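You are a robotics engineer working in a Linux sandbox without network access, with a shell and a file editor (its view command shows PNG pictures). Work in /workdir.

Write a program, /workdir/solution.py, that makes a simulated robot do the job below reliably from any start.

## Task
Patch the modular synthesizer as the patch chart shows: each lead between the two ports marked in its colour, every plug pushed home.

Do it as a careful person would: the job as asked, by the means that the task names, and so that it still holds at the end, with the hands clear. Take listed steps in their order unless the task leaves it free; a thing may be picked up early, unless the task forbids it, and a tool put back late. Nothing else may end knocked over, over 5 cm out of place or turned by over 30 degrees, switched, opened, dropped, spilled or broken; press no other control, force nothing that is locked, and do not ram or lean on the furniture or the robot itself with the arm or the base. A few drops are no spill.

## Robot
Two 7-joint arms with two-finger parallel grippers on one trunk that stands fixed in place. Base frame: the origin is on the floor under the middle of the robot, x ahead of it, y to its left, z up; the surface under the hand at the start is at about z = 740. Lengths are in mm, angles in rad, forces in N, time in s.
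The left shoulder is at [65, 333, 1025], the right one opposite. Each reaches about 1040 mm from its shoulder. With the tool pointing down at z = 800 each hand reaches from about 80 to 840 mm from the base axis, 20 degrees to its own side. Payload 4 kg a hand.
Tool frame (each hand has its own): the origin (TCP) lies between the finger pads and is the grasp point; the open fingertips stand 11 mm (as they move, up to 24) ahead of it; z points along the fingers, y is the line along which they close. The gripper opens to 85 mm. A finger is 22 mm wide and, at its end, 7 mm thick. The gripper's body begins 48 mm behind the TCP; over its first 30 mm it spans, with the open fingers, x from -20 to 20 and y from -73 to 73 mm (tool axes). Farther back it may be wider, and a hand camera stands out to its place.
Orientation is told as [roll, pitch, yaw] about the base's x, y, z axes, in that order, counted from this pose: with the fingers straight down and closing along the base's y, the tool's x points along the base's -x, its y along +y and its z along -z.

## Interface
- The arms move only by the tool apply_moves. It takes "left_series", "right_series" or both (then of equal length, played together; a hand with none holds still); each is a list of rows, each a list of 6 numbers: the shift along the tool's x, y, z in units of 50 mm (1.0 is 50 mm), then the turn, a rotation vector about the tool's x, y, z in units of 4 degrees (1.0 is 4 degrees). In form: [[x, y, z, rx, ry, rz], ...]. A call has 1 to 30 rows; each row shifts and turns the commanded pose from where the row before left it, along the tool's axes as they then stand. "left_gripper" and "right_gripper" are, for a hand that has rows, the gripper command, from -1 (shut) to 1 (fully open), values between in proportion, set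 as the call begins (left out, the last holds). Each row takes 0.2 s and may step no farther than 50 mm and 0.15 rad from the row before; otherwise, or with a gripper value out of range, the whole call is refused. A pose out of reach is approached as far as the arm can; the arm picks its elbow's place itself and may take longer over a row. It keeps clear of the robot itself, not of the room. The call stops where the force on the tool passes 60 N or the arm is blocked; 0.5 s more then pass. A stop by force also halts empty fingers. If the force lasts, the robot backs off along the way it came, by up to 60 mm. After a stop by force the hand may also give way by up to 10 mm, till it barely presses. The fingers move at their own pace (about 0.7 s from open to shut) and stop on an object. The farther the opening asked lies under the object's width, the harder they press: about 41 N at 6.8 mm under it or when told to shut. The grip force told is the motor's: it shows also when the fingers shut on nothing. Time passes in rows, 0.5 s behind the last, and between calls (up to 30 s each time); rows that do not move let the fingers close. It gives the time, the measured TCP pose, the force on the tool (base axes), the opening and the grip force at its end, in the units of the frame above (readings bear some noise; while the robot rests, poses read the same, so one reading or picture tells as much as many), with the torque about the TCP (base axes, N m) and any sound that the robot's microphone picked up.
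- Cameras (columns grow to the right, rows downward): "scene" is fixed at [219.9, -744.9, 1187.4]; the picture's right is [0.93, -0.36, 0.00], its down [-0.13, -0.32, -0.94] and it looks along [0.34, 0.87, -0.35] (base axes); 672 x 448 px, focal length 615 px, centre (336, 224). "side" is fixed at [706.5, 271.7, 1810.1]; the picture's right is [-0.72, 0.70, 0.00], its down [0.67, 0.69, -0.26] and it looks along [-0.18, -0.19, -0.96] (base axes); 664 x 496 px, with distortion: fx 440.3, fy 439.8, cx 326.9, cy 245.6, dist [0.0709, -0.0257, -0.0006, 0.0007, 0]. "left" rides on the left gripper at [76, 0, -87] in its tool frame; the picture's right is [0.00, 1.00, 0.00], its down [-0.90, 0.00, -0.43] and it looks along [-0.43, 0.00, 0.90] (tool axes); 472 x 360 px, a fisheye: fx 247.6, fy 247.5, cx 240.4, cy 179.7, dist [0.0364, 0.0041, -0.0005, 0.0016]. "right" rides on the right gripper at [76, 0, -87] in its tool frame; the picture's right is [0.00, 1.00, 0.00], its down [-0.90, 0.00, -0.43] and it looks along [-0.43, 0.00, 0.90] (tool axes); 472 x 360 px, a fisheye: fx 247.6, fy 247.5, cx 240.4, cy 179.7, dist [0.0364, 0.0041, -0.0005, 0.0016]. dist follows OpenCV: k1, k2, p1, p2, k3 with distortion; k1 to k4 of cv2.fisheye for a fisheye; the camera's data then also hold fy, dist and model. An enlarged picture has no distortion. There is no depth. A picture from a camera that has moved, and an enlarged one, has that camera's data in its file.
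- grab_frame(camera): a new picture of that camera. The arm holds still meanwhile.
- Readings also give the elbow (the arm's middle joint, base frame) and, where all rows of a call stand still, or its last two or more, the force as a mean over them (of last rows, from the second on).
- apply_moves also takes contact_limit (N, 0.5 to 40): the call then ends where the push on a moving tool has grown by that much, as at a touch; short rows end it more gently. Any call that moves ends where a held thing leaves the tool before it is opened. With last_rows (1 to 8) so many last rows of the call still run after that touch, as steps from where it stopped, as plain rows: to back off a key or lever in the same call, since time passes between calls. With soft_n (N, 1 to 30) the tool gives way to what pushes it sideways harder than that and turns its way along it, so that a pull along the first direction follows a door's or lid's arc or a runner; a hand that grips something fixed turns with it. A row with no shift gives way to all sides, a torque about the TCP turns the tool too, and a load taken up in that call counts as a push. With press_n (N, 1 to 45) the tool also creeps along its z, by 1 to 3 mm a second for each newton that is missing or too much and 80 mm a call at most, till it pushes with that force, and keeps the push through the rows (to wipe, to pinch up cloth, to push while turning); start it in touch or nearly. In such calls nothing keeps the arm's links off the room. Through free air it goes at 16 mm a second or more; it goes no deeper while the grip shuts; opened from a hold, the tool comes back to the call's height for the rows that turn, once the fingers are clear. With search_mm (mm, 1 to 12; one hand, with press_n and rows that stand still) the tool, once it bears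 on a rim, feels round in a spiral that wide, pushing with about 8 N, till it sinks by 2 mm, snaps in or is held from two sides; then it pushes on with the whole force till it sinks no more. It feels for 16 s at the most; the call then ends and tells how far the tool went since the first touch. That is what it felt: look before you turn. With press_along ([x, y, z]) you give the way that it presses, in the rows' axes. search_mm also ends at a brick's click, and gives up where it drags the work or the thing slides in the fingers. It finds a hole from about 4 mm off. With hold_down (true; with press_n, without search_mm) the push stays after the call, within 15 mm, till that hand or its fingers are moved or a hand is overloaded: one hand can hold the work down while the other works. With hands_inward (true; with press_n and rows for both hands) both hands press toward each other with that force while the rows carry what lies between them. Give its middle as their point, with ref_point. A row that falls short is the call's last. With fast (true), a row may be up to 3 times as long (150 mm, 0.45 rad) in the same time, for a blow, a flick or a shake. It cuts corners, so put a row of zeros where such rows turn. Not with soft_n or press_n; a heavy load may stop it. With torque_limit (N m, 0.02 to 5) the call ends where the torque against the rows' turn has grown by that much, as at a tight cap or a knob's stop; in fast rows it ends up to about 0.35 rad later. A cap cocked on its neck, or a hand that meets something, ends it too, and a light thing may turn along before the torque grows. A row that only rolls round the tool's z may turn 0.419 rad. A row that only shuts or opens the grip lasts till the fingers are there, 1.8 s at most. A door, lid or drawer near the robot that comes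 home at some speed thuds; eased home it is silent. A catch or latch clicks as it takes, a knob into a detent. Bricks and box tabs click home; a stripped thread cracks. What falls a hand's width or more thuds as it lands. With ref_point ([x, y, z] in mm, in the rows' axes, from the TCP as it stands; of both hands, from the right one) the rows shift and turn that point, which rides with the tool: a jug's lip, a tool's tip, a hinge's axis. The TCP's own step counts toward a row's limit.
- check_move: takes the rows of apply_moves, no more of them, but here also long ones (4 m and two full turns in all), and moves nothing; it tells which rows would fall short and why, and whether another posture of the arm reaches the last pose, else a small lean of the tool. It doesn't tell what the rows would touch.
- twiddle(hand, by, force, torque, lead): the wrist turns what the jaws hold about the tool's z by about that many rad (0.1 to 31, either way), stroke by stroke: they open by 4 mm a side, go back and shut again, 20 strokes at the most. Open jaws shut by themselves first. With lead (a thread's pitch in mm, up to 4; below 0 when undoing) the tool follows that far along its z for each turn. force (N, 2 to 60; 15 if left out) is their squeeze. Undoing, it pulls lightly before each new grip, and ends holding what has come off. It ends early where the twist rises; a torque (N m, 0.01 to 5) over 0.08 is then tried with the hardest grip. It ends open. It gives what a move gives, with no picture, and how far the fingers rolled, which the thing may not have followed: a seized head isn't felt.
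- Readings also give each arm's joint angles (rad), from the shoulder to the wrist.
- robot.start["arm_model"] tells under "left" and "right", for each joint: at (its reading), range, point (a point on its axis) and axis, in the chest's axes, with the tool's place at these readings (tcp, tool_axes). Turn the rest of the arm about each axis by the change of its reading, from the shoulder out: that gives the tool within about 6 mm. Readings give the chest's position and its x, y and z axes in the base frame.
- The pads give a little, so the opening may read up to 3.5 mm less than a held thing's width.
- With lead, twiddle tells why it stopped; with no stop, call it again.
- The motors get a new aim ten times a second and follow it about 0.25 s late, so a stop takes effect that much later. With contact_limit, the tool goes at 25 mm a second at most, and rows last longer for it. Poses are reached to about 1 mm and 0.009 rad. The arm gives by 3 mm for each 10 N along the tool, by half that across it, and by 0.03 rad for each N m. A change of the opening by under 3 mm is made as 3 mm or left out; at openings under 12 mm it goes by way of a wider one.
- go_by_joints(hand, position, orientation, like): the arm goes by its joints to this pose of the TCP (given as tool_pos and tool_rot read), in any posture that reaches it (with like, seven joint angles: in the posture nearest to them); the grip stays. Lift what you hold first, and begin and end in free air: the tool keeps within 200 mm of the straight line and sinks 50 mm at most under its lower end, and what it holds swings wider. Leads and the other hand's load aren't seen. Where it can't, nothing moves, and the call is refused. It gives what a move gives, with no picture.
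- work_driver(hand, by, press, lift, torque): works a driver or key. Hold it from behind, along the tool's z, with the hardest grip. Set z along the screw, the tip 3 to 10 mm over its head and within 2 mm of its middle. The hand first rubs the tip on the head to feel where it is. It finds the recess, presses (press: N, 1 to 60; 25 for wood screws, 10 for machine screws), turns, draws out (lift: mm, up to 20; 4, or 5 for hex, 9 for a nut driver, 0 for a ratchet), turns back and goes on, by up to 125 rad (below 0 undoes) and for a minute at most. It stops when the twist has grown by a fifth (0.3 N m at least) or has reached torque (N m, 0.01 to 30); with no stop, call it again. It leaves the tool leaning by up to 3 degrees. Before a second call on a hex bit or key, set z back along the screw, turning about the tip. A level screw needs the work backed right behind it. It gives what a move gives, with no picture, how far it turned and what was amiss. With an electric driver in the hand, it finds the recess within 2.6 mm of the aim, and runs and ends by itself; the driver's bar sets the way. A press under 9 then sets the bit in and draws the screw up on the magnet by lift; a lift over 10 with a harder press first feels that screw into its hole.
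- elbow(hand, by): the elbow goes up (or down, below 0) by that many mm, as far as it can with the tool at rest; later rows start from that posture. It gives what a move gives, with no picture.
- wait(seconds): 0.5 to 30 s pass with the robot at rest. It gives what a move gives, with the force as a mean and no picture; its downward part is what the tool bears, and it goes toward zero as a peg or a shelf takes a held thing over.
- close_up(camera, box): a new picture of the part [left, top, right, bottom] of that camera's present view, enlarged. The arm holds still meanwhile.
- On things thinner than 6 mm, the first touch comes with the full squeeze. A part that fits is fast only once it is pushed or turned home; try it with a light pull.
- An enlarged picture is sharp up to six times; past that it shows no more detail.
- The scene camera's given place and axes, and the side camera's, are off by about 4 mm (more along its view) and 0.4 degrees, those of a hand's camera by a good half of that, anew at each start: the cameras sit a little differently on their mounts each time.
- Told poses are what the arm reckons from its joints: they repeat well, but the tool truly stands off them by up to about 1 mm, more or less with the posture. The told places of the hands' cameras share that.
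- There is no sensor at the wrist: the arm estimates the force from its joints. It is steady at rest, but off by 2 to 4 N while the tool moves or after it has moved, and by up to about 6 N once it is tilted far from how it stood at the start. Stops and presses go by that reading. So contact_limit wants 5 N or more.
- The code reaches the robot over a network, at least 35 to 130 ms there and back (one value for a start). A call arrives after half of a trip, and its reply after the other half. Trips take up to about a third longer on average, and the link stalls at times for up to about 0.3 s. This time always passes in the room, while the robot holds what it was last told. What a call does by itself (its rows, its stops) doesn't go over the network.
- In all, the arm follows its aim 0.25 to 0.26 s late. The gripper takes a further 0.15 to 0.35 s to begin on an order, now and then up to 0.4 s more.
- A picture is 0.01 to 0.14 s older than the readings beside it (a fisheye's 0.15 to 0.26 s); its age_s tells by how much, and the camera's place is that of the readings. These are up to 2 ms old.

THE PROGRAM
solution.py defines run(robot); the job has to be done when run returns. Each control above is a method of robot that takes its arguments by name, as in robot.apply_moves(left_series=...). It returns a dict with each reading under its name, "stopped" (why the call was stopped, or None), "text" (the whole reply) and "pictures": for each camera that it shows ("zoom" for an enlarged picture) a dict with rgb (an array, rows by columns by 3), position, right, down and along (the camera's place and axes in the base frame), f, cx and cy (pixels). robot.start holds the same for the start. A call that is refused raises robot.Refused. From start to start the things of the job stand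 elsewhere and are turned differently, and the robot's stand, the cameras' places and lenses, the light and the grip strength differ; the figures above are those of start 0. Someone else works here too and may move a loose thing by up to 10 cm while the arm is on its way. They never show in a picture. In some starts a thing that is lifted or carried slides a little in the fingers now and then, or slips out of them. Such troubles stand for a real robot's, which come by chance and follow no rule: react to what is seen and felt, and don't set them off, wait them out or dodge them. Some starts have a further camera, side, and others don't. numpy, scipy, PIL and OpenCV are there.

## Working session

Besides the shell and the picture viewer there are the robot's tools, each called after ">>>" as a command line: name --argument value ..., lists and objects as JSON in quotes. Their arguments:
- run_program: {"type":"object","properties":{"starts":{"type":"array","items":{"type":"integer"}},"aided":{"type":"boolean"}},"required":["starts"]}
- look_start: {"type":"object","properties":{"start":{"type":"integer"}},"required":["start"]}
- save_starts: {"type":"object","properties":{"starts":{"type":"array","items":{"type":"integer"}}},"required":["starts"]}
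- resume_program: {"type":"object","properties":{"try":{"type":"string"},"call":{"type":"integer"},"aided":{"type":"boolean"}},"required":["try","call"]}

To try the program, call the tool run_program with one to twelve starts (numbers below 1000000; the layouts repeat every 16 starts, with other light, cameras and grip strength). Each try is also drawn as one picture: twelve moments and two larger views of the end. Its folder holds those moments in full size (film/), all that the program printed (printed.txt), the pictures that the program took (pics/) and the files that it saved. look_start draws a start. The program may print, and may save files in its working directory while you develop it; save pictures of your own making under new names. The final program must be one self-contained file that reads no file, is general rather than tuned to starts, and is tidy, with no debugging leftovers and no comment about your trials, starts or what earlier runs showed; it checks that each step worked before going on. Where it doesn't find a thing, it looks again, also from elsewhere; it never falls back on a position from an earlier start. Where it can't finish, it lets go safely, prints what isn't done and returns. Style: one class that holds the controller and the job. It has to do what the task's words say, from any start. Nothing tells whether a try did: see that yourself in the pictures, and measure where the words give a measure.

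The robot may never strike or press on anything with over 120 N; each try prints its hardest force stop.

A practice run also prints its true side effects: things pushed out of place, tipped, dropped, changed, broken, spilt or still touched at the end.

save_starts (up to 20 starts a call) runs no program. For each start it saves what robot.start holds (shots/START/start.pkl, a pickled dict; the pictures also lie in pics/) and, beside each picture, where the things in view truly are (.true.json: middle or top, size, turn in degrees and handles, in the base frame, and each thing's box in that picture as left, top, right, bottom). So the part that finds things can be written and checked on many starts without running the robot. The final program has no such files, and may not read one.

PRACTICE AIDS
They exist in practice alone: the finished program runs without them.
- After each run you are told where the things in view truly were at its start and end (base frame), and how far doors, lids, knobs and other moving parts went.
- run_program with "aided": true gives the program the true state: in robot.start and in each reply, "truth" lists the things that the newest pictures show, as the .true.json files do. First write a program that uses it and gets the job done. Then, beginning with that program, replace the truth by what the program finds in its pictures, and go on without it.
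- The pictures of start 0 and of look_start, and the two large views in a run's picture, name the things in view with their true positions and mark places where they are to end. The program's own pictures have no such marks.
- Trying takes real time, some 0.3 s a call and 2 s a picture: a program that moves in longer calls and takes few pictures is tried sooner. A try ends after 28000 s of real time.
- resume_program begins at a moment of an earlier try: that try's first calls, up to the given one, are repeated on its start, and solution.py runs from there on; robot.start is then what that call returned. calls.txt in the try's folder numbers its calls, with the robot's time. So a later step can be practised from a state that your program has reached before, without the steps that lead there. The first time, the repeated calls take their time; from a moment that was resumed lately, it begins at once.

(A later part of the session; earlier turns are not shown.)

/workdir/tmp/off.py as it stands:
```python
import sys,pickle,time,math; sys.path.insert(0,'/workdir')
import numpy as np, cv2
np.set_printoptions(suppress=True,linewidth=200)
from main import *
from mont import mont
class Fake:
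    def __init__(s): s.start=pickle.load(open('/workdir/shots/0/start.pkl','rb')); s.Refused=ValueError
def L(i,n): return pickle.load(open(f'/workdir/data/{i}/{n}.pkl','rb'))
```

```bash
cd /workdir && sed -n 800,1150p main.py
```

```text
        """Bring a hand over the handier plug of a lying lead and measure that plug."""
        if colour not in self.sighted:
            self.look_for([colour])
        if colour not in self.sighted:
            raise RuntimeError(f"the {colour} lead was not found on the table")
        _, place, axis = min(self.sighted.pop(colour), key=lambda plug: plug[1][0])
        hand = "left" if self.in_panel(place)[0] < 0 else "right"
        self.park(OTHER[hand])
        if not self.points_down(hand):
            self.park(hand)
        high = np.r_[place[:2], 1030.0]
        self.swing(hand, high, self.within_reach(hand, high, from_above(axis)))
        for attempt in range(4):
            tool, axes = self.grasp_pose(hand, place + 100 * UP, axis)
            high = np.r_[tool[:2], 1030.0]
            self.way_out[hand] = [(high, self.within_reach(hand, high, from_above(axis)))]
            if apart(self.pose(hand), (tool, axes))[1] > 40:
                self.swing(hand, *self.way_out[hand][0])
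            self.move(hand, tool, axes, opening=21)
            picture = self.zoom(hand, around(place, [70, 70, 0]))
            plugs = self.lying_plugs(picture, colour, place, 60 if attempt == 0 else 20)
            if not plugs:
                raise RuntimeError(f"the {colour} lead is no longer where it was")
            before = place, axis
            _, place, axis = min(plugs, key=lambda plug: self.grasp_cost(hand, picture, *plug[1:]))
            if np.linalg.norm(place - before[0]) < 15 and axis @ before[1] > 0.95:
                break
        return hand, place, axis

    def pick_up(self, colour):
        """Take a lying lead by one plug, lift it till the other plug dangles, and bring it before the synthesizer."""
        hand, place, axis = self.hover_over_plug(colour)
        tool, axes = self.grasp_pose(hand, place, axis)
        self.missed.append(place)
        self.way_out[hand].append((tool + 50 * UP, axes))
        self.move(hand, tool + 9 * UP, axes, step=25)
        self.touch_down(hand)
        self.take(hand, "across", f"the {colour} plug on the table")
        self.missed.clear()
        self.way_out[hand].pop(0)
        self.move(hand, *self.way_out[hand].pop(), step=12)
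        high = np.r_[tool[:2], self.presenting(hand)[0][2]]
        self.move(hand, high, self.within_reach(hand, high, from_above(axis)), step=30)
        self.swing(hand, [HANDOVER[0] + 20, np.clip(high[1], -150, self.panel[0][1] + 215), high[2]], from_above(axis))
        return hand

    def lay_down(self, hand, colour):
        """Lay the lead that dangles from a hand out on the free table, and let go of it."""
        side, x = SIDE[hand], HANDOVER[0] - 55 - 40 * (self.laid_down % 2)
        down = pointing(-90 * side, 90)
        self.park(OTHER[hand])
        self.present(hand)
        self.glide({hand: ([x, -60 * side, self.table + 350], down)})
        self.glide({hand: ([x, 140 * side, self.table + 50], down)})
        self.way_out[hand] = [([x, 140 * side, 1030.0], down)]
        self.touch_down(hand)
        self.grip(hand, 21)
        self.laid_down += 1
        self.sighted[colour] = [(1.0, np.array([x, 140 * side, self.table + BARREL_RADIUS]), heading(90 * side))]
        self.back_out(hand)

    def presenting(self, hand):
        """The pose in which a hand lets the other plug of its lead dangle at the handover place."""
        side = SIDE[hand]
        if self.hold[hand] == "across":
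            return HANDOVER + [0, 85 * side, 300], pointing(-90 * side, 90)
        return HANDOVER + [0, 58 * side, 210], pointing(-90 * side, SLOPE)

    def present(self, hand):
        """Bring the lead that dangles from a hand to the handover place, clear of the seated plugs."""
        (place, axes), (now, now_axes) = self.presenting(hand), self.pose(hand)
        if self.hold[hand] == "across":
            if max(apart((now, now_axes), (place, axes))) > 10:
                self.swing(hand, place, axes)
        else:
            self.glide({hand: (np.r_[0.65 * now[:2] + 0.35 * place[:2], place[2]], now_axes)})
            self.glide({hand: (place, axes)})

    def dangling_plug(self, hand, colour):
        """Look at the dangling plug from two sides; gives its place, its axis and the views."""
        side = SIDE[hand]
        level = pointing(-90 * side, SLOPE)
        for distance, reach in ((90, 45), (140, 90)):
            views = []
            for aside in (-0.5, 0.5):
                self.move(hand, HANDOVER + [aside * distance, side * (distance + 13), 5], level, opening=40)
                picture = self.zoom(hand, around(HANDOVER, [reach, reach * 0.4, reach]))
                views.append((picture, self.colour_map(picture, colour, HANDOVER)))
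            span = np.arange(-reach, reach, 2.5)
            places = HANDOVER + np.stack(np.meshgrid(span, span, span), -1).reshape(-1, 3)
            axes = [-UP] + [unit(0.17 * heading(azimuth) - UP) for azimuth in range(0, 360, 90)]
            plugs = self.best_plugs(views, places, axes, np.ones(3), 1)
            if plugs and plugs[0][0] > 0.55 and plugs[0][2][2] < -0.9:
                return *plugs[0][1:], views
        raise RuntimeError(f"no {colour} plug was seen dangling")

    def take_dangling(self, hand, colour):
        """Take the plug that dangles from the other hand, so that it stands tip down in the fingers."""
        side, holder = SIDE[hand], OTHER[hand]
        level = pointing(-90 * side, SLOPE)
        if self.pose(hand)[0][2] > HANDOVER[2] + 80 or not self.faces_inward(hand):
            self.park(hand)
            self.present(holder)
            self.swing(hand, HANDOVER + [0, 145 * side, 70], level)
        self.present(holder)
        place, axis, views = self.dangling_plug(hand, colour)

        def grasp(back):
            axes = cv2.Rodrigues(np.cross(axis, UP))[0] @ level
            return place - axes @ (PLUG_IN_TOOL + [0, 0, back]), axes

        self.move(hand, *grasp(40), step=30)
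        picture = self.zoom(hand, around(place, [25, 15, 35]))
        views.append((picture, self.colour_map(picture, colour, place)))
        score, place, axis = self.refine_plug(views, place, axis, np.ones(3))
        if score < 0.55:
            raise RuntimeError(f"the {colour} plug does not hang still")
        self.way_out[hand] = [grasp(60)]
        self.move(hand, *grasp(0), step=12)
        self.take(hand, "upright", f"the dangling {colour} plug")
        self.way_out[hand].clear()

    def faces_inward(self, hand):
        """Whether a hand stands as for a handover, and not as for the panel."""
        return self.pose(hand)[1][:, 1] @ pointing(-90 * SIDE[hand], 0)[:, 1] > 0.9 and self.pose(hand)[0][0] < 460

    @staticmethod
    def gathered():
        """The poses of both hands between the handover place and the panel."""
        return {hand: (HANDOVER + [50, 75 * side, 90], pointing(-55 * side, SLOPE)) for hand, side in SIDE.items()}

    def let_dangle(self, hand):
        """Lower this hand's plug under the other hand and let it go, to take it anew."""
        side, holder = SIDE[hand], OTHER[hand]
        place, axes = self.presenting(holder)
        if not self.faces_inward(holder):
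            self.glide(self.gathered())
        self.move_together({holder: (place - 70 * UP, axes),
                            hand: (HANDOVER + [0, 125 * side, 150], pointing(-90 * side, 50))}, step=30)
        self.move_together({holder: (place, axes),
                            hand: (HANDOVER + [0, 28 * side, 16], pointing(-90 * side, 28))}, step=30)
        self.grip(hand, 40)
        self.move(hand, HANDOVER + [0, 105 * side, 25], pointing(-90 * side, SLOPE), step=25)
        self.call("wait", seconds=1.5)

    # -------------------------------------------------------------- plugging

    def register(self, hand, jack):
        """Measure the panel anew with this hand's camera, which also shows whether it has been moved."""
        near = np.array([place for place in JACKS.values() if abs(place[0] - JACKS[jack][0]) < 150])
        picture = self.zoom(hand, self.on_panel(np.vstack([near + [-22, -18, 0], near + [22, 25, 0]])))
        panel = self.match_panel(picture, self.panel, 14)
        if not panel:
            rough = self.spot_panel(self.look(hand))
            panel = rough and self.match_panel(self.zoom(hand, self.on_panel(self.corners(FIELD), rough)), rough, 14)
        if not panel:
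            return None
        shift = np.linalg.norm(self.on_panel(JACKS[jack], panel) - self.on_panel(JACKS[jack]))
        self.panel = panel
        return shift

    def line_up(self, hand, jack):
        """Bring a hand before a jack, with the other one beside it if it holds the other plug; gives the side."""
        side, other = SIDE[hand], OTHER[hand]
        leading = bool(self.hold[other])
        if not leading:
            self.park(other)
        elif self.faces_inward(hand) and self.faces_inward(other):
            self.move_together(self.gathered(), step=30)
        for higher in (0, 0, 35, 70, 0):
            azimuth = self.best_approach(self.approaches(hand, jack, leading), jack, set(self.seated) - {jack})[1]
            targets = {hand: self.at_jack(jack, azimuth, 70, 75 + higher)}
            if leading:
                bearing = self.panel_yaw() + azimuth
                targets[other] = (targets[hand][0] + 165 * heading(bearing - 72 * side),
                                  pointing(bearing + 35 * side, SLOPE))
            if self.points_down(hand):
                self.glide({hand: self.wayside(hand, targets[hand][0])})
            self.glide(targets)
            shift = self.register(hand, jack)
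            if shift is not None and shift < 12:
                self.glide({hand: self.at_jack(jack, azimuth, 30, 40)})
                self.way_out[hand] = [self.at_jack(jack, azimuth, 30, 40)]
                return azimuth
        raise RuntimeError("the panel could not be made out")

    def press(self, hand, jack, azimuth, force):
        """Feel the plug into the jack and push it; gives how far it stays short of home, 0 if it snapped in."""
        home, axes = self.at_jack(jack, azimuth)
        reply = self.call("apply_moves", **{hand + "_series": [[0.0] * 6] * 5}, press_n=force,
                          search_mm=8 if self.failures else 5, press_along=(axes.T @ -UP).tolist())
        return 0.0 if "snap" in reply["text"] else max(0.1, self.pose(hand)[0][2] - home[2])

    def set_square(self, hand, pin, axes):
        """Put the held plug's pin at a place, leant a little against the way that the wrist gives under a push."""
        axes = turn(np.cross(UP, axes[:, 2]), 1.5) @ axes
        self.move(hand, pin - axes @ PIN_IN_TOOL, axes, step=15)

    def seat(self, hand, jack, azimuth):
        """Push the held plug home; if it binds, set it square again, and then also take a new grip on it."""
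        place, axes = self.at_jack(jack, azimuth, 0, PIN + 8)
        self.set_square(hand, place + axes @ PIN_IN_TOOL, axes)
        for force, regrip in ((30, False), (38, True), (40, None)):
            short = self.press(hand, jack, azimuth, force)
            if not 0 < short < PIN - 3 or regrip is None:
                return short < 1.5
            if regrip:
                self.grip(hand, 16)
            place, now = self.pose(hand)
            self.set_square(hand, place + now @ PIN_IN_TOOL, axes)
            if regrip:
                self.take(hand, "upright", "the plug in the jack")

    def standing(self, picture, jack, colour):
        """How well a plug of this colour fits a picture if it stands in this jack, and how far it is short of home."""
        rises = np.arange(-3.0, PIN, 0.5)
        places = self.on_panel(JACKS[jack] + (SEATED + rises[:, None]) * UP)
        view = picture, self.colour_map(picture, colour, places[0])
        scores = self.plug_scores([view], places, np.tile(-UP, (len(rises), 1)))
        return scores.max(), rises[scores.argmax()]

    def plug_in(self, hand, jack, colour):
        """Push the plug that a hand holds upright home in a jack, let go, and see that it stands there."""
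        azimuth = self.line_up(hand, jack)
        self.way_out[hand].append(self.at_jack(jack, azimuth, 0, PIN + 10))
        if not self.seat(hand, jack, azimuth):
            if self.failures:
                self.hold[hand] = "askew"
            raise RuntimeError(f"the {colour} plug did not go home")
        self.way_out[hand].pop()
        self.seated[jack] = colour
        self.grip(hand, 20)
        self.back_out(hand)
        self.glide({hand: self.at_jack(jack, azimuth, 70, 75)})
        self.standing(self.zoom(hand, around(self.on_panel(JACKS[jack] + 20 * UP), [30, 30, 25])), jack, colour)

    def unplug(self, jack, rise=0.0):
        """Take a plug out of its jack with a free hand."""
        taken = set(self.seated) - {jack}
        hand = min((each for each in SIDE if not self.hold[each]),
                   key=lambda each: self.best_approach(self.approaches(each, jack, False), jack, taken)[0])
        azimuth = self.line_up(hand, jack)
        self.grip(hand, 26)
        self.move(hand, *self.at_jack(jack, azimuth, 0, rise), step=10)
        colour = self.seated.pop(jack)
        self.take(hand, "upright", f"the {colour} plug in the jack")
        self.move(hand, *self.at_jack(jack, azimuth, 0, PIN + 10), step=5)
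        self.back_out(hand)

    def inspect(self):
        """Look over the patched panel from several sides."""
        for hand in SIDE:
            self.park(hand)
        for hand, x, y, azimuth, slope in (("right", -140, -120, 42, 46), ("right", -70, -180, 70, 46),
                                           ("left", -130, 110, -42, 48), ("left", -70, 130, -65, 58)):
            self.park(OTHER[hand])
            self.glide({hand: (self.panel[0] + [x, y, 170], pointing(azimuth, slope))})
            picture = self.zoom(hand, self.on_panel(np.vstack([self.corners(FIELD), self.corners(FIELD) + 30 * UP])))
            self.panel = self.match_panel(picture, self.panel, 14) or self.panel
            for jack, colour in self.seated.items():
                self.standing(picture, jack, colour)

    # ------------------------------------------------------------------- job

    def next_step(self, colour, pair):
        """Do what the state of this lead calls for."""
        for hand in SIDE:
            self.back_out(hand)
        holding = [hand for hand in SIDE if self.hold[hand]]
        unready = [hand for hold in ("across", "askew") for hand in holding if self.hold[hand] == hold]
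        jacks = [jack for jack in pair if jack not in self.seated]
        if len(holding) == len(jacks) and not unready:
            self.plug_in(holding[0], jacks[0], colour)
        elif len(jacks) == 1:
            self.unplug(*set(pair) - set(jacks))
        elif len(holding) == 2:
            self.let_dangle(unready[0])
        elif holding and self.failures < 3:
            self.take_dangling(OTHER[holding[0]], colour)
        elif holding:
            self.lay_down(holding[0], colour)
        else:
            self.pick_up(colour)

    def let_go(self, colour, pair):
        """Set down whatever the hands hold of a lead that could not be patched."""
        for hand in SIDE:
            self.back_out(hand)
        if all(self.hold.values()):
            self.let_dangle("left")
        for hand in [hand for hand in SIDE if self.hold[hand]]:
            seated = [jack for jack in pair if jack in self.seated]
            if seated:
                front = self.on_panel([JACKS[seated[0]][0] - 40 * SIDE[hand], CASE[2] - 50, 0])
                self.glide({hand: (front + 70 * UP, self.pose(hand)[1])})
                self.way_out[hand] = [self.pose(hand)]
                self.move(hand, front, step=15)
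                self.grip(hand, 30)
            else:
                self.lay_down(hand, colour)

    def patch(self, colour, pair):
        """Put one lead between its two jacks, trying again after each step that goes wrong."""
        troubles = self.failures = 0
        while not all(jack in self.seated for jack in pair) and troubles < 12:
            try:
                if troubles < 9:
                    self.next_step(colour, pair)
                    self.failures = 0
                else:
                    return self.let_go(colour, pair)
            except RuntimeError as trouble:
                print(f"{colour} lead: {trouble}")
                troubles += 1
                self.failures += 1

    def bring_forward(self, colour):
        """If a lead lies behind the synthesizer, where the patched ones will hang over it, lay it before it."""
        for _ in range(3):
            try:
                for hand in [hand for hand in SIDE if self.hold[hand]]:
                    self.lay_down(hand, colour)
                if colour not in self.sighted:
                    self.look_for([colour])
                places = [self.in_panel(place) for _, place, _ in self.sighted.get(colour, [])]
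                if any(abs(u) < CASE[1] + 15 and v > 0 for u, v, _ in places):
                    self.lay_down(self.pick_up(colour), colour)
                return
            except RuntimeError as trouble:
                print(f"{colour} lead: {trouble}")

    def work(self):
        self.unfold()
        self.find_panel()
        chart = self.read_chart()
        self.look_for(list(chart))
        order = self.plan_order(chart)
        for colour in order:
            self.bring_forward(colour)
        for colour in order:
            self.patch(colour, chart[colour])
        self.inspect()
        for hand in SIDE:
            self.park(hand)


def run(robot):
    Patcher(robot).work()
```

```bash
cd /workdir && cat dev.py mk.sh view.py; cat tmp/dry.py; ls; ls tmp | head -100
```

```text
# ---- dev harness
import pickle, time as _time, traceback
np.set_printoptions(suppress=True, linewidth=200, precision=1)
ONLY = None
SAVE = True
class Logged:
    def __init__(s, robot): s.r = robot; s.start = robot.start; s.Refused = robot.Refused; s.n = 0; s.log = open('log.txt', 'w'); s.truth = None; s.last = robot.start
    def __getattr__(s, name):
        def f(**k):
            s.n += 1
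            o = getattr(s.r, name)(**k)
            if o.get('truth'): s.truth = o['truth']
            if name in ('grab_frame', 'close_up'):
                s.log.write(f"{s.n} {name} {k}\n")
            else:
                s.last = o
                t = f"{s.n} t{o['time_s']:.0f} {name[:5]}"
                for h in SIDE:
                    if h + '_series' in k or k.get('hand') == h:
                        q = np.array(o[h + '_joint angles']); r = np.array(s.start['arm_model'][h]['range']); m = np.minimum(q - r[:, 0], r[:, 1] - q)
                        t += f" |{h[0]} n{len(k.get(h + '_series', []))} {np.round(o[h + '_tool_pos'], 1)} w{o[h + '_width']} F{np.round(o[h + '_wrist_force'])} q{np.round(q, 1)} el{np.round(o[h + '_elbow'])}" + (f" MARGIN j{m.argmin() + 1} {m.min():.2f}" if m.min() < 0.15 else '')
                ex = [l for l in o['text'].split('\n') if l and not l.startswith(('left', 'right', 'chest', 'time_s'))]
                s.log.write(t + ' ' + ' / '.join(ex) + '\n')
            s.log.flush()
            return o
        return f
def note(P, *a):
    t = ' '.join(str(x) for x in a); P.robot.log.write('## ' + t + '\n'); P.robot.log.flush()
def tplugs(P, colour):
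    return [(np.array(t['centre']), t.get('tilt')) for t in P.robot.truth or [] if t['name'] == colour + ' plug']
def near(P, colour, place):
    T = tplugs(P, colour)
    if not T: return 'no truth'
    c, tilt = min(T, key=lambda t: np.linalg.norm(t[0] - place)); return f'err {place - c} tilt {tilt}'
class Dev(Patcher):
    def look(s, hand, pixels=None, margin=10):
        p = super().look(hand, pixels, margin)
        if SAVE: pickle.dump({'pic': {**p, 'rgb': cv2.imencode('.png', p['rgb'])[1]}, 'pose': s.pose(hand), 'panel': s.panel, 'truth': s.robot.truth, 'hand': hand}, open(f'p{s.robot.n:04d}.pkl', 'wb'))
        return p
    def calibrate(s, hand):
        r = super().calibrate(hand); note(s, 'calib', hand, r, s.camera_shift[hand]); return r
    def find_panel(s):
        super().find_panel(); note(s, 'panel', s.panel[0], round(s.panel_yaw(), 1), np.degrees(s.panel[1][:2, 2]))
        if SAVE: np.save('map.npy', s.panel_map)
    def plan_order(s, chart):
        r = super().plan_order(chart); note(s, 'order', r, chart); return [c for c in r if not ONLY or c in ONLY]
    def lying_plugs(s, picture, colour, middle, reach):
        r = super().lying_plugs(picture, colour, middle, reach)
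        if r: note(s, 'lying', colour, reach, *[f'{a:.2f} {b} {near(s, colour, b + 1.5 * c)};' for a, b, c in r])
        return r
    def dangling_plug(s, hand, colour):
        r = super().dangling_plug(hand, colour); note(s, 'dangling', r[0], 'lean', np.degrees(r[1][:2]), round(s.plug_scores(r[2], r[0][None], r[1][None])[0], 2), near(s, colour, r[0] + 1.5 * r[1])); return r
    def register(s, hand, jack):
        r = super().register(hand, jack); note(s, 'register', hand, jack, r and round(r, 1), s.on_panel(JACKS[jack]), np.degrees(s.panel[1][:2, 2])); return r
    def line_up(s, hand, jack):
        r = super().line_up(hand, jack); p, a = s.pose(hand); note(s, 'azimuth', r, 'held', near(s, s.colour, p + a @ PLUG_IN_TOOL - 1.5 * UP)); return r
    def standing(s, picture, jack, colour):
        r = super().standing(picture, jack, colour); note(s, 'standing', jack, colour, round(r[0], 2), r[1]); return r
    def press(s, hand, jack, azimuth, search):
        r = super().press(hand, jack, azimuth, search); note(s, 'press', search, round(r, 1), 'off', s.pose(hand)[0] - s.at_jack(jack, azimuth)[0], 'rot', np.degrees(Rotation.from_matrix(s.pose(hand)[1] @ s.at_jack(jack, azimuth)[1].T).as_rotvec())); return r
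    def next_step(s, colour, pair):
        note(s, 'STEP', colour, s.hold); s.colour = colour
        try: super().next_step(colour, pair)
        except RuntimeError as e: note(s, 'TROUBLE', e); raise
def run(robot):
    P = Dev(Logged(robot)); t = _time.time()
    try: P.work()
    except Exception: traceback.print_exc(file=P.robot.log); traceback.print_exc()
    print('seated', len(P.seated), 'sim', P.state['time_s'], 'real', round(_time.time() - t))
#!/bin/bash
# usage: mk.sh [python list for ONLY]
cd /workdir; cat main.py dev.py > solution.py
[ -n "$1" ] && sed -i "s/^ONLY = None/ONLY = $1/" solution.py
python3 -m py_compile solution.py
import sys,pickle,cv2,numpy as np,glob
from mont import mont
def load(run,n):
    o=pickle.load(open(f'/workdir/runs/{run}/p{int(n):04d}.pkl','rb')); o['pic']['rgb']=cv2.imdecode(o['pic']['rgb'],1); return o
if __name__=='__main__':
    ims=[]
    for a in sys.argv[3:]:
        run,ns=a.split(':')
        for n in ns.split(','):
            im=load(run,n)['pic']['rgb'][:,:,::-1].copy(); cv2.putText(im,f'{run[-7:]} {n}',(3,14),0,0.5,(0,255,255),1); ims.append(im)
    mont(ims,'/workdir/tmp/m.png',int(sys.argv[1]),float(sys.argv[2]))
from off import *
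import random, main
lay=pickle.load(open('lay.pkl','rb'))
ch={'red':[(0,0),(1,0)],'yellow':[(0,1),(2,0)],'blue':[(1,1),(3,0)],'green':[(2,1),(4,1)],'orange':[(3,2),(4,0)],'purple':[(3,1),(5,1)],'black':[(4,2),(5,0)]}
BODY=np.array([[x,y,z] for lo,hi in GRIPPER for x in np.linspace(lo[0],hi[0],3) for y in np.linspace(lo[1],hi[1],3) for z in np.linspace(lo[2],hi[2],3)])
class Rob:
    Refused=KeyError
    def __init__(s,p): s.start=Fake().start; s.st=dict(s.start); s.n=0; s.t=0; s.p=p; s.warn={}
    def put(s,h,q):
        t,a,pts,_=s.P.forward(h,q); s.st={**s.st,h+'_joint angles':list(q),h+'_tool_pos':t,h+'_tool_rot':Rotation.from_matrix(a@TOOL_AT_ZERO).as_euler('xyz')}; s.pts=pts
    def pose(s,h): return np.array(s.st[h+'_tool_pos'],float),Rotation.from_euler('xyz',s.st[h+'_tool_rot']).as_matrix()@TOOL_AT_ZERO
    def w(s,kind,val):
        import inspect
        fn=[f.function for f in inspect.stack() if f.filename.endswith('main.py')]
        k=(kind,'<'.join(f for f in fn if f not in('call','work','patch','next_step','move_together')))
        if val>s.warn.get(k,(-1e9,))[0]: s.warn[k]=(round(float(val)),s.n)
    def check(s,h,pose,pts=None):
        P=s.P
        if P.panel is None: return
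        o=s.pose(OTHER[h]); d=np.linalg.norm(pose[0]-o[0]); body=pose[0]+BODY@pose[1].T
        if all(P.hold.values()) and d>250: s.w('tether',d)
        if P.hold[h] and any(c==P.colour for c in P.seated.values()):
            j=[j for j,c in P.seated.items() if c==P.colour][0]; dd=np.linalg.norm(pose[0]-P.on_panel(JACKS[j]))
            if dd>260: s.w('tether1',dd)
        if d<500:
            g=gripper_gap((body-o[0])@o[1]).min()
            if g<25: s.w('hands',-g)
        if pts is not None and max(pts[3][1],pts[5][1])-P.panel[0][1]>300: s.w('wall',max(pts[3][1],pts[5][1])-P.panel[0][1])
        if pts is not None and P.seated:
            b=P.in_panel(body); m=(abs(b[:,0])<135)&(b[:,1]>-45)&(b[:,1]<130)
            if m.any() and b[m,2].min()<60: s.w('plugs',60-b[m,2].min())
        if pts is not None and body[:,2].min()<760: s.w('table',760-body[:,2].min())
    def fin(s,text=''):
        s.n+=1
        for h in SIDE:
            if s.P.hold[h] and random.random()<s.p: s.st={**s.st,h+'_width':random.choice([0,0,4.])}
        return {**s.st,'stopped':None,'text':text}
    def go_by_joints(s,hand,position,orientation,like):
        q0=np.array(s.st[hand+'_joint angles']); q1=np.array(like); a=s.pose(hand); t1,a1,_,_=s.P.forward(hand,q1)
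        if np.linalg.norm(t1-position)>5: s.w('unreach',np.linalg.norm(t1-position))
        r=np.array(s.start['arm_model'][hand]['range']); m=np.minimum(q1-r[:,0],r[:,1]-q1)
        if m.min()<0.03: s.w(f'limit j{m.argmin()+1}',-100*m.min())
        for t in np.linspace(0,1,9):
            tool,ax,pts,_=s.P.forward(hand,q0+t*(q1-q0)); s.check(hand,(tool,ax),pts)
            dv=np.linalg.norm(tool-between(a,(t1,a1),t)[0])
            if dv>130: s.w('dev',dv)
        s.t+=1+abs(q1-q0).max()/0.37; s.put(hand,q1); return s.fin()
    def apply_moves(s,contact_limit=None,press_n=None,**k):
        for h in SIDE:
            if h+'_series' not in k: continue
            p,a=s.pose(h); way=[]
            for r in k[h+'_series']:
                p=p+a@np.array(r[:3])*50; a=a@cv2.Rodrigues(np.radians(np.array(r[3:])*4.))[0]; way.append((p,a))
            if contact_limit: p[2]=max(p[2],764)
            if press_n: p[2]-=22
            q0=np.array(s.st[h+'_joint angles']); s.put(h,s.P.posture(h,p,a,True)); q1=np.array(s.st[h+'_joint angles'])
            if h=='left' and (abs(q1-q0).max()>1.0 or abs(q1[5])<0.25): s.w('leftrows',abs(q1-q0).max()*10)
            if h+'_gripper' in k: w=(k[h+'_gripper']+1)*42.5; s.st[h+'_width']=w if w>1 else (8.8 if random.random()>s.p*15 else 0)
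            s.t+=0.5+0.2*len(way)
        for h in SIDE:
            if h+'_series' in k: s.check(h,s.pose(h))
        if press_n and random.random()<s.p*20:
            h=[h for h in SIDE if h+'_series' in k][0]; s.st[h+'_tool_pos']=s.st[h+'_tool_pos']+[0,0,random.choice([6,14])]; return s.fin()
        return s.fin('snap')
    def wait(s,seconds): s.t+=seconds; return s.fin()
class Dry(Patcher):
    colour=None
    def look(s,hand,pixels=None,margin=10): return {'hand':hand}
    def calibrate(s,h): return True
    def spot_panel(s,p): return s.lay[0]
    def fit_jacks(s,p,r): return r
    def match_panel(s,p,r,reach): return r
    def ink(s,*a): return None
    def chart_diagrams(s,p): return [(None,None)]
    def chart_marks(s,v): return ch
    def colour_map(s,*a): return None
    def lying_plugs(s,pic,c,middle,reach):
        pl=[(0.9,*p[1:]) for p in s.lay[1][c]]
        return [p for p in pl if abs(p[1][:2]-middle[:2]).max()<reach][:2]
    def lay_down(s,hand,colour): super().lay_down(hand,colour); s.lay[1][colour]=list(s.sighted[colour])
    def grasp_cost(s,h,p,place,axis): return place[0]
    def best_plugs(s,*a): return [(0.9,HANDOVER+np.random.randn(3)*8,unit(-UP+np.random.randn(3)*0.05))] if random.random()>s.robot.p*20 else []
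    def refine_plug(s,v,p,a,f): return 0.9,p,a
    def standing(s,p,j,c): return (0.9,0.0) if random.random()>s.robot.p*8 else random.choice([(0.9,4.0),(0.1,0)])
    def next_step(s,c,p): s.colour=c; super().next_step(c,p)
    def plan_order(s,c): return ['red','yellow','blue','purple','orange','green','black']
def go(a):
    i,p,seed=a
    random.seed(seed); np.random.seed(seed); R=Rob(p); P=Dry(R); R.P=P; P.lay=(lay[i][0],dict(lay[i][1])); P.extra=[]
    import io,contextlib; f=io.StringIO()
    with contextlib.redirect_stdout(f): P.work()
    return f'L{i} calls {R.n} t {R.t:.0f} seated {len(P.seated)} troubles {f.getvalue().count(chr(10))} hold {P.hold}'+('\n'+f.getvalue()[-700:] if len(P.seated)<14 else ''),R.warn
if __name__=='__main__':
    from multiprocessing import Pool
    p=float(sys.argv[1]); W={}
    jobs=[(int(i),p,k) for k,i in enumerate(sys.argv[2:])]
    for (i,_,_),(t,w) in zip(jobs,Pool(4).map(go,jobs)):
        print(t)
        for k,v in w.items(): W.setdefault(k,[]).append((v[0],i))
    for k,v in sorted(W.items()): print(k,sorted(v)[::-1][:3])
__pycache__
data
dev.py
exp.py
lib.py
main.py
mk.sh
mont.py
pics
runs
shots
solution.py
start0
tmp
view.py
chartfit.py
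d2.py
dry.py
exp1.py
g1.py
k1.py
k2.py
lay.pkl
lay.py
m.png
m1.png
m2.png
m_left0.png
m_left1.png
m_right0.png
m_right1.png
m_scene0.png
m_scene1.png
m_scene2.png
m_scene3.png
m_side0.png
m_side1.png
m_side2.png
m_side3.png
main_022.py
main_023.py
off.py
s1.py
s2.py
s3.py
synth.pkl
t1.py
t2.py
t3.py
t4.py
t5.py
top.py
tr.py
v1.py
v2.py
v3.py
v4.py
v5.py
v6.py
v7.py
v8.py
v9.py
wall.py
```

```bash
cd /workdir && for f in tmp/off.py tmp/wall.py tmp/chartfit.py tmp/lay.py tmp/top.py tmp/tr.py tmp/exp1.py; do echo "=== $f"; cat $f; done; ls runs data data/0
```

```text
=== tmp/off.py
import sys,pickle,time,math; sys.path.insert(0,'/workdir')
import numpy as np, cv2
np.set_printoptions(suppress=True,linewidth=200)
from main import *
from mont import mont
class Fake:
    def __init__(s): s.start=pickle.load(open('/workdir/shots/0/start.pkl','rb')); s.Refused=ValueError
def L(i,n): return pickle.load(open(f'/workdir/data/{i}/{n}.pkl','rb'))
=== tmp/wall.py
from off import *
import glob,re
sys.path.insert(0,'/workdir')
from view import load
lay=pickle.load(open('lay.pkl','rb'))
ims=[]
def wall(p,cy,table=740):
    g=plane_grid(np.array([p['position'][0],cy,table]),np.eye(3),(-300,300,250,520),1.0)
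    v=np.log(rectify(p,g).mean(2)+5)
    dark=np.median(surround(v,15)-1-v,axis=1)
    k=dark.argmax(); o=np.sort(np.where(abs(np.arange(len(dark))-k)>8,dark,0))[-1]
    return g[k,0,1],dark[k],o,v
for r in sorted(glob.glob('/workdir/runs/02[23]*')):
    r=r.split('/')[-1]; t=open(f'/workdir/runs/{r}/log.txt').read().split('\n')
    n=[int(t[i-1].split()[0]) for i,l in enumerate(t) if l.startswith('## lying') and ' 290 ' in l and 'grab' in t[i-1]][0]
    o=load(r,n); y,a,b,v=wall(o['pic'],o['panel'][0][1]); print(r,round(y),round(y-o['panel'][0][1]),round(a,2),round(b,2)); ims.append(np.dstack([np.clip((v-2)*70,0,255).astype(np.uint8)]*3))
for i in range(16):
    for n in ('L0','La'):
        y,a,b,v=wall(L(i,n)['pic'],lay[i][0][0][1]); print(i,n,round(y),round(y-lay[i][0][0][1]),round(a,2),round(b,2),end=' | ')
    print()
mont(ims,'m.png',2,1)
=== tmp/chartfit.py
from off import *
import glob
from view import load
P=Patcher(Fake())
for r in sorted(glob.glob('/workdir/runs/02[23]*')):
    r=r.split('/')[-1]; views=[]
    for f in sorted(glob.glob(f'/workdir/runs/{r}/p00[012]*.pkl')):
        o=load(r,int(f[-8:-4])); p=o['pic']
        if p.get('model')!='fisheye':
            for q,v in P.chart_diagrams(p):
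                if P.chart_marks(v): views.append((p,q)); panel=o['panel']
    c=Patcher.corners(FIELD)[[1,3,2,0]]
    def pts(x): return x[:3]+x[5]*c@np.column_stack([heading(x[3]-90),-pointing(x[3],x[4])[:,2]*[-1,-1,1],UP]).T
    f=least_squares(lambda x:np.ravel([project(p,pts(x))-q for p,q in views]),[*(panel[0]+[250,0,100]),0,60,1.2])
    print(r,len(views),f.x.round(2),abs(f.fun).max().round(1),(f.x[:3]-panel[0]).round())
=== tmp/lay.py
from off import *
out={}; ims=[]
for i in range(16):
    P=Patcher(Fake()); p=P.spot_panel(L(i,'S0')['pic']); f=P.fit_jacks(L(i,'S1')['pic'],p); P.panel=(np.r_[f[0][:2],789.3],f[1])
    pl={}
    for n in ('L0','R0'):
        pic=L(i,n)['pic']
        for c in [*HUES,'black']:
            r=P.lying_plugs(pic,c,np.array([650,(350 if n=='L0' else -150),744.]),330)
            if r and c not in pl: pl[c]=r
    out[i]=(P.panel,pl)
    S=pickle.load(open(f'/workdir/shots/{i}/start.pkl','rb'))
    g=plane_grid(np.array([0,0,740.]),np.column_stack([heading(-90),heading(0),UP]),(-600,500,150,1000),3.5)
    im=rectify(S['pictures']['scene'],g).astype(np.uint8)[:,:,::-1].copy()
    def px(p): return (int((-p[1]+600)/3.5),int((1000-p[0])/3.5))
    for x in (300,400): cv2.line(im,px([x,-200]),px([x,300]),(255,255,255),1)
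    for c,r in pl.items():
        for s,p,a in r: cv2.line(im,px(p+26*a),px(p-23*a),(0,255,255),1)
    cv2.putText(im,str(i),(3,14),0,0.5,(0,255,255),1); ims.append(im)
    print(i,P.panel[0].round(),round(P.panel_yaw()),{c:[tuple(int(v) for v in P.in_panel(p)[:2]) for s,p,a in r] for c,r in pl.items()})
pickle.dump(out,open('lay.pkl','wb'))
mont(ims,'/workdir/tmp/m.png',4,1.0)
=== tmp/top.py
from off import *
lay=pickle.load(open('lay.pkl','rb'))
def top(i,names,ext,scale=1.0):
    g=plane_grid(np.array([0,0,742.]),np.eye(3),ext,scale)
    out=np.zeros(g.shape,np.float32); best=np.full(g.shape[:2],9.)
    for n in names:
        p=L(i,n); p=p.get('pic',p)
        if 'rgb' not in p: print(p.keys())
        v=rectify(p,g); px=project(p,g); h,w=p['rgb'].shape[:2]
        s=unit(g-p['position']); ang=np.arccos(s@p['along'])
        ok=(px[...,0]>0)&(px[...,0]<w-1)&(px[...,1]>0)&(px[...,1]<h-1)&((s@p['down']<0.15*(s@p['along']))|(p.get('model')!='fisheye'))
        q=np.where(ok,1/p['f']*np.linalg.norm(g-p['position'],axis=2),9)
        m=q<best; out[m]=v[m]; best[m]=q[m]
    return out.astype(np.uint8)[:,:,::-1].copy()
if __name__=='__main__':
    ims=[]
    for i in map(int,sys.argv[2:]):
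        s=sys.argv[1]
        im=top(i,[s+'0',s+'a',s+'b'],(380,900,170,510) if s=='L' else (380,900,-330,30)); cv2.putText(im,str(i),(5,20),0,0.7,(0,255,255),2); ims.append(im)
    mont(ims,'m.png',3,1)
=== tmp/tr.py
import sys,glob,pickle,numpy as np
run=sys.argv[1]; cols=sys.argv[2].split(','); lo,hi=int(sys.argv[3]),int(sys.argv[4]); last={}
for f in sorted(glob.glob(f'/workdir/runs/{run}/p*.pkl')):
    n=int(f[-8:-4])
    if not lo<=n<=hi: continue
    o=pickle.load(open(f,'rb'))
    for c in cols:
        P=sorted([tuple(int(v) for v in t['centre'])+(t.get('tilt'),) for t in o['truth'] or [] if t['name']==c+' plug'])
        if P and P!=last.get(c): print(n,c,P); last[c]=P
=== tmp/exp1.py

def run(robot):
    P = Dev(Logged(robot)); P.table = 740.0
    P.panel = (np.array([575., 97, 789]), np.eye(3))
    def snap(tag, colour):
        p = P.look('left'); T = [c for c, _ in tplugs(P, colour)]
        print(tag, round(P.state['time_s']), [tuple(int(v) for v in c) for c in T]); return T
    down = pointing(180, 90)
    P.move_together({"left": ([450, 300, 1080], down), "right": ([450, -150, 1080], down)})
    P.swing('left', [380, 150, 980], pointing(-80, 45)); P.calibrate('left')
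    def grab(colour, place, axis):
        P.swing('left', [*place[:2], 1030], from_above(axis))
        P.move('left', place + 120 * UP, from_above(axis), opening=21)
        pl = P.lying_plugs(P.zoom('left', around(place, [70, 70, 0])), colour, place, 20)
        _, place, axis = pl[0]
        tool, axes = P.grasp_pose('left', place, axis)
        P.move('left', tool + 9 * UP, axes, step=25); P.touch_down('left'); P.take('left', 'across', 'x')
        return P.pose('left')
    def watch(tag, colour, n):
        P.move('left', P.pose('left')[0] + 200 * UP)
        for k in range(n):
            snap(tag, colour); P.call('wait', seconds=4)
    t, a = grab('red', np.array([481., 329, 744.5]), heading(-61)); P.grip('left', 21); watch('grip+release', 'red', 4)
    t, a = grab('red', np.array([481., 329, 744.5]), heading(-61)); P.move('left', t + [-40, -20, 1], a, step=10); P.grip('left', 21); watch('shifted', 'red', 4)
    t, a = grab('blue', np.array([569., 322, 744.5]), heading(-88)); P.move('left', t + [0, 0, 80], a, step=10); P.grip('left', 21); watch('dropped', 'blue', 8)
data:
0
1
10
11
12
13
14
15
2
3
4
5
6
7
8
9

data/0:
C0.pkl
C0.png
C1.pkl
C1.png
L0.pkl
L0.png
La.pkl
La.png
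Lb.pkl
Lb.png
Lf.pkl
Lf.png
R0.pkl
R0.png
Ra.pkl
Ra.png
Rb.pkl
Rb.png
Rf.pkl
Rf.png
S0.pkl
S0.png
S1.pkl
S1.png
calls.txt
film
film.png
pics
printed.txt
solution.py

runs:
002_start15
003_start0
004_start0
005_start0
006_start0
007_start0
008_start0
009_start0
010_start0
011_start0
012_start0
013_start0
014_start0
015_start16
015_start17
015_start18
015_start19
015_start20
015_start21
015_start22
015_start23
016_start32
016_start33
016_start34
016_start35
017_start36
017_start37
017_start38
017_start39
017_start40
017_start41
017_start42
017_start43
017_start44
017_start45
017_start46
017_start47
018_start0
018_start9
019_start9
020_start9
021_start9
022_start0
022_start11
022_start6
022_start9
023_start52
023_start54
023_start59
023_start60
024_start54
025_start0
```

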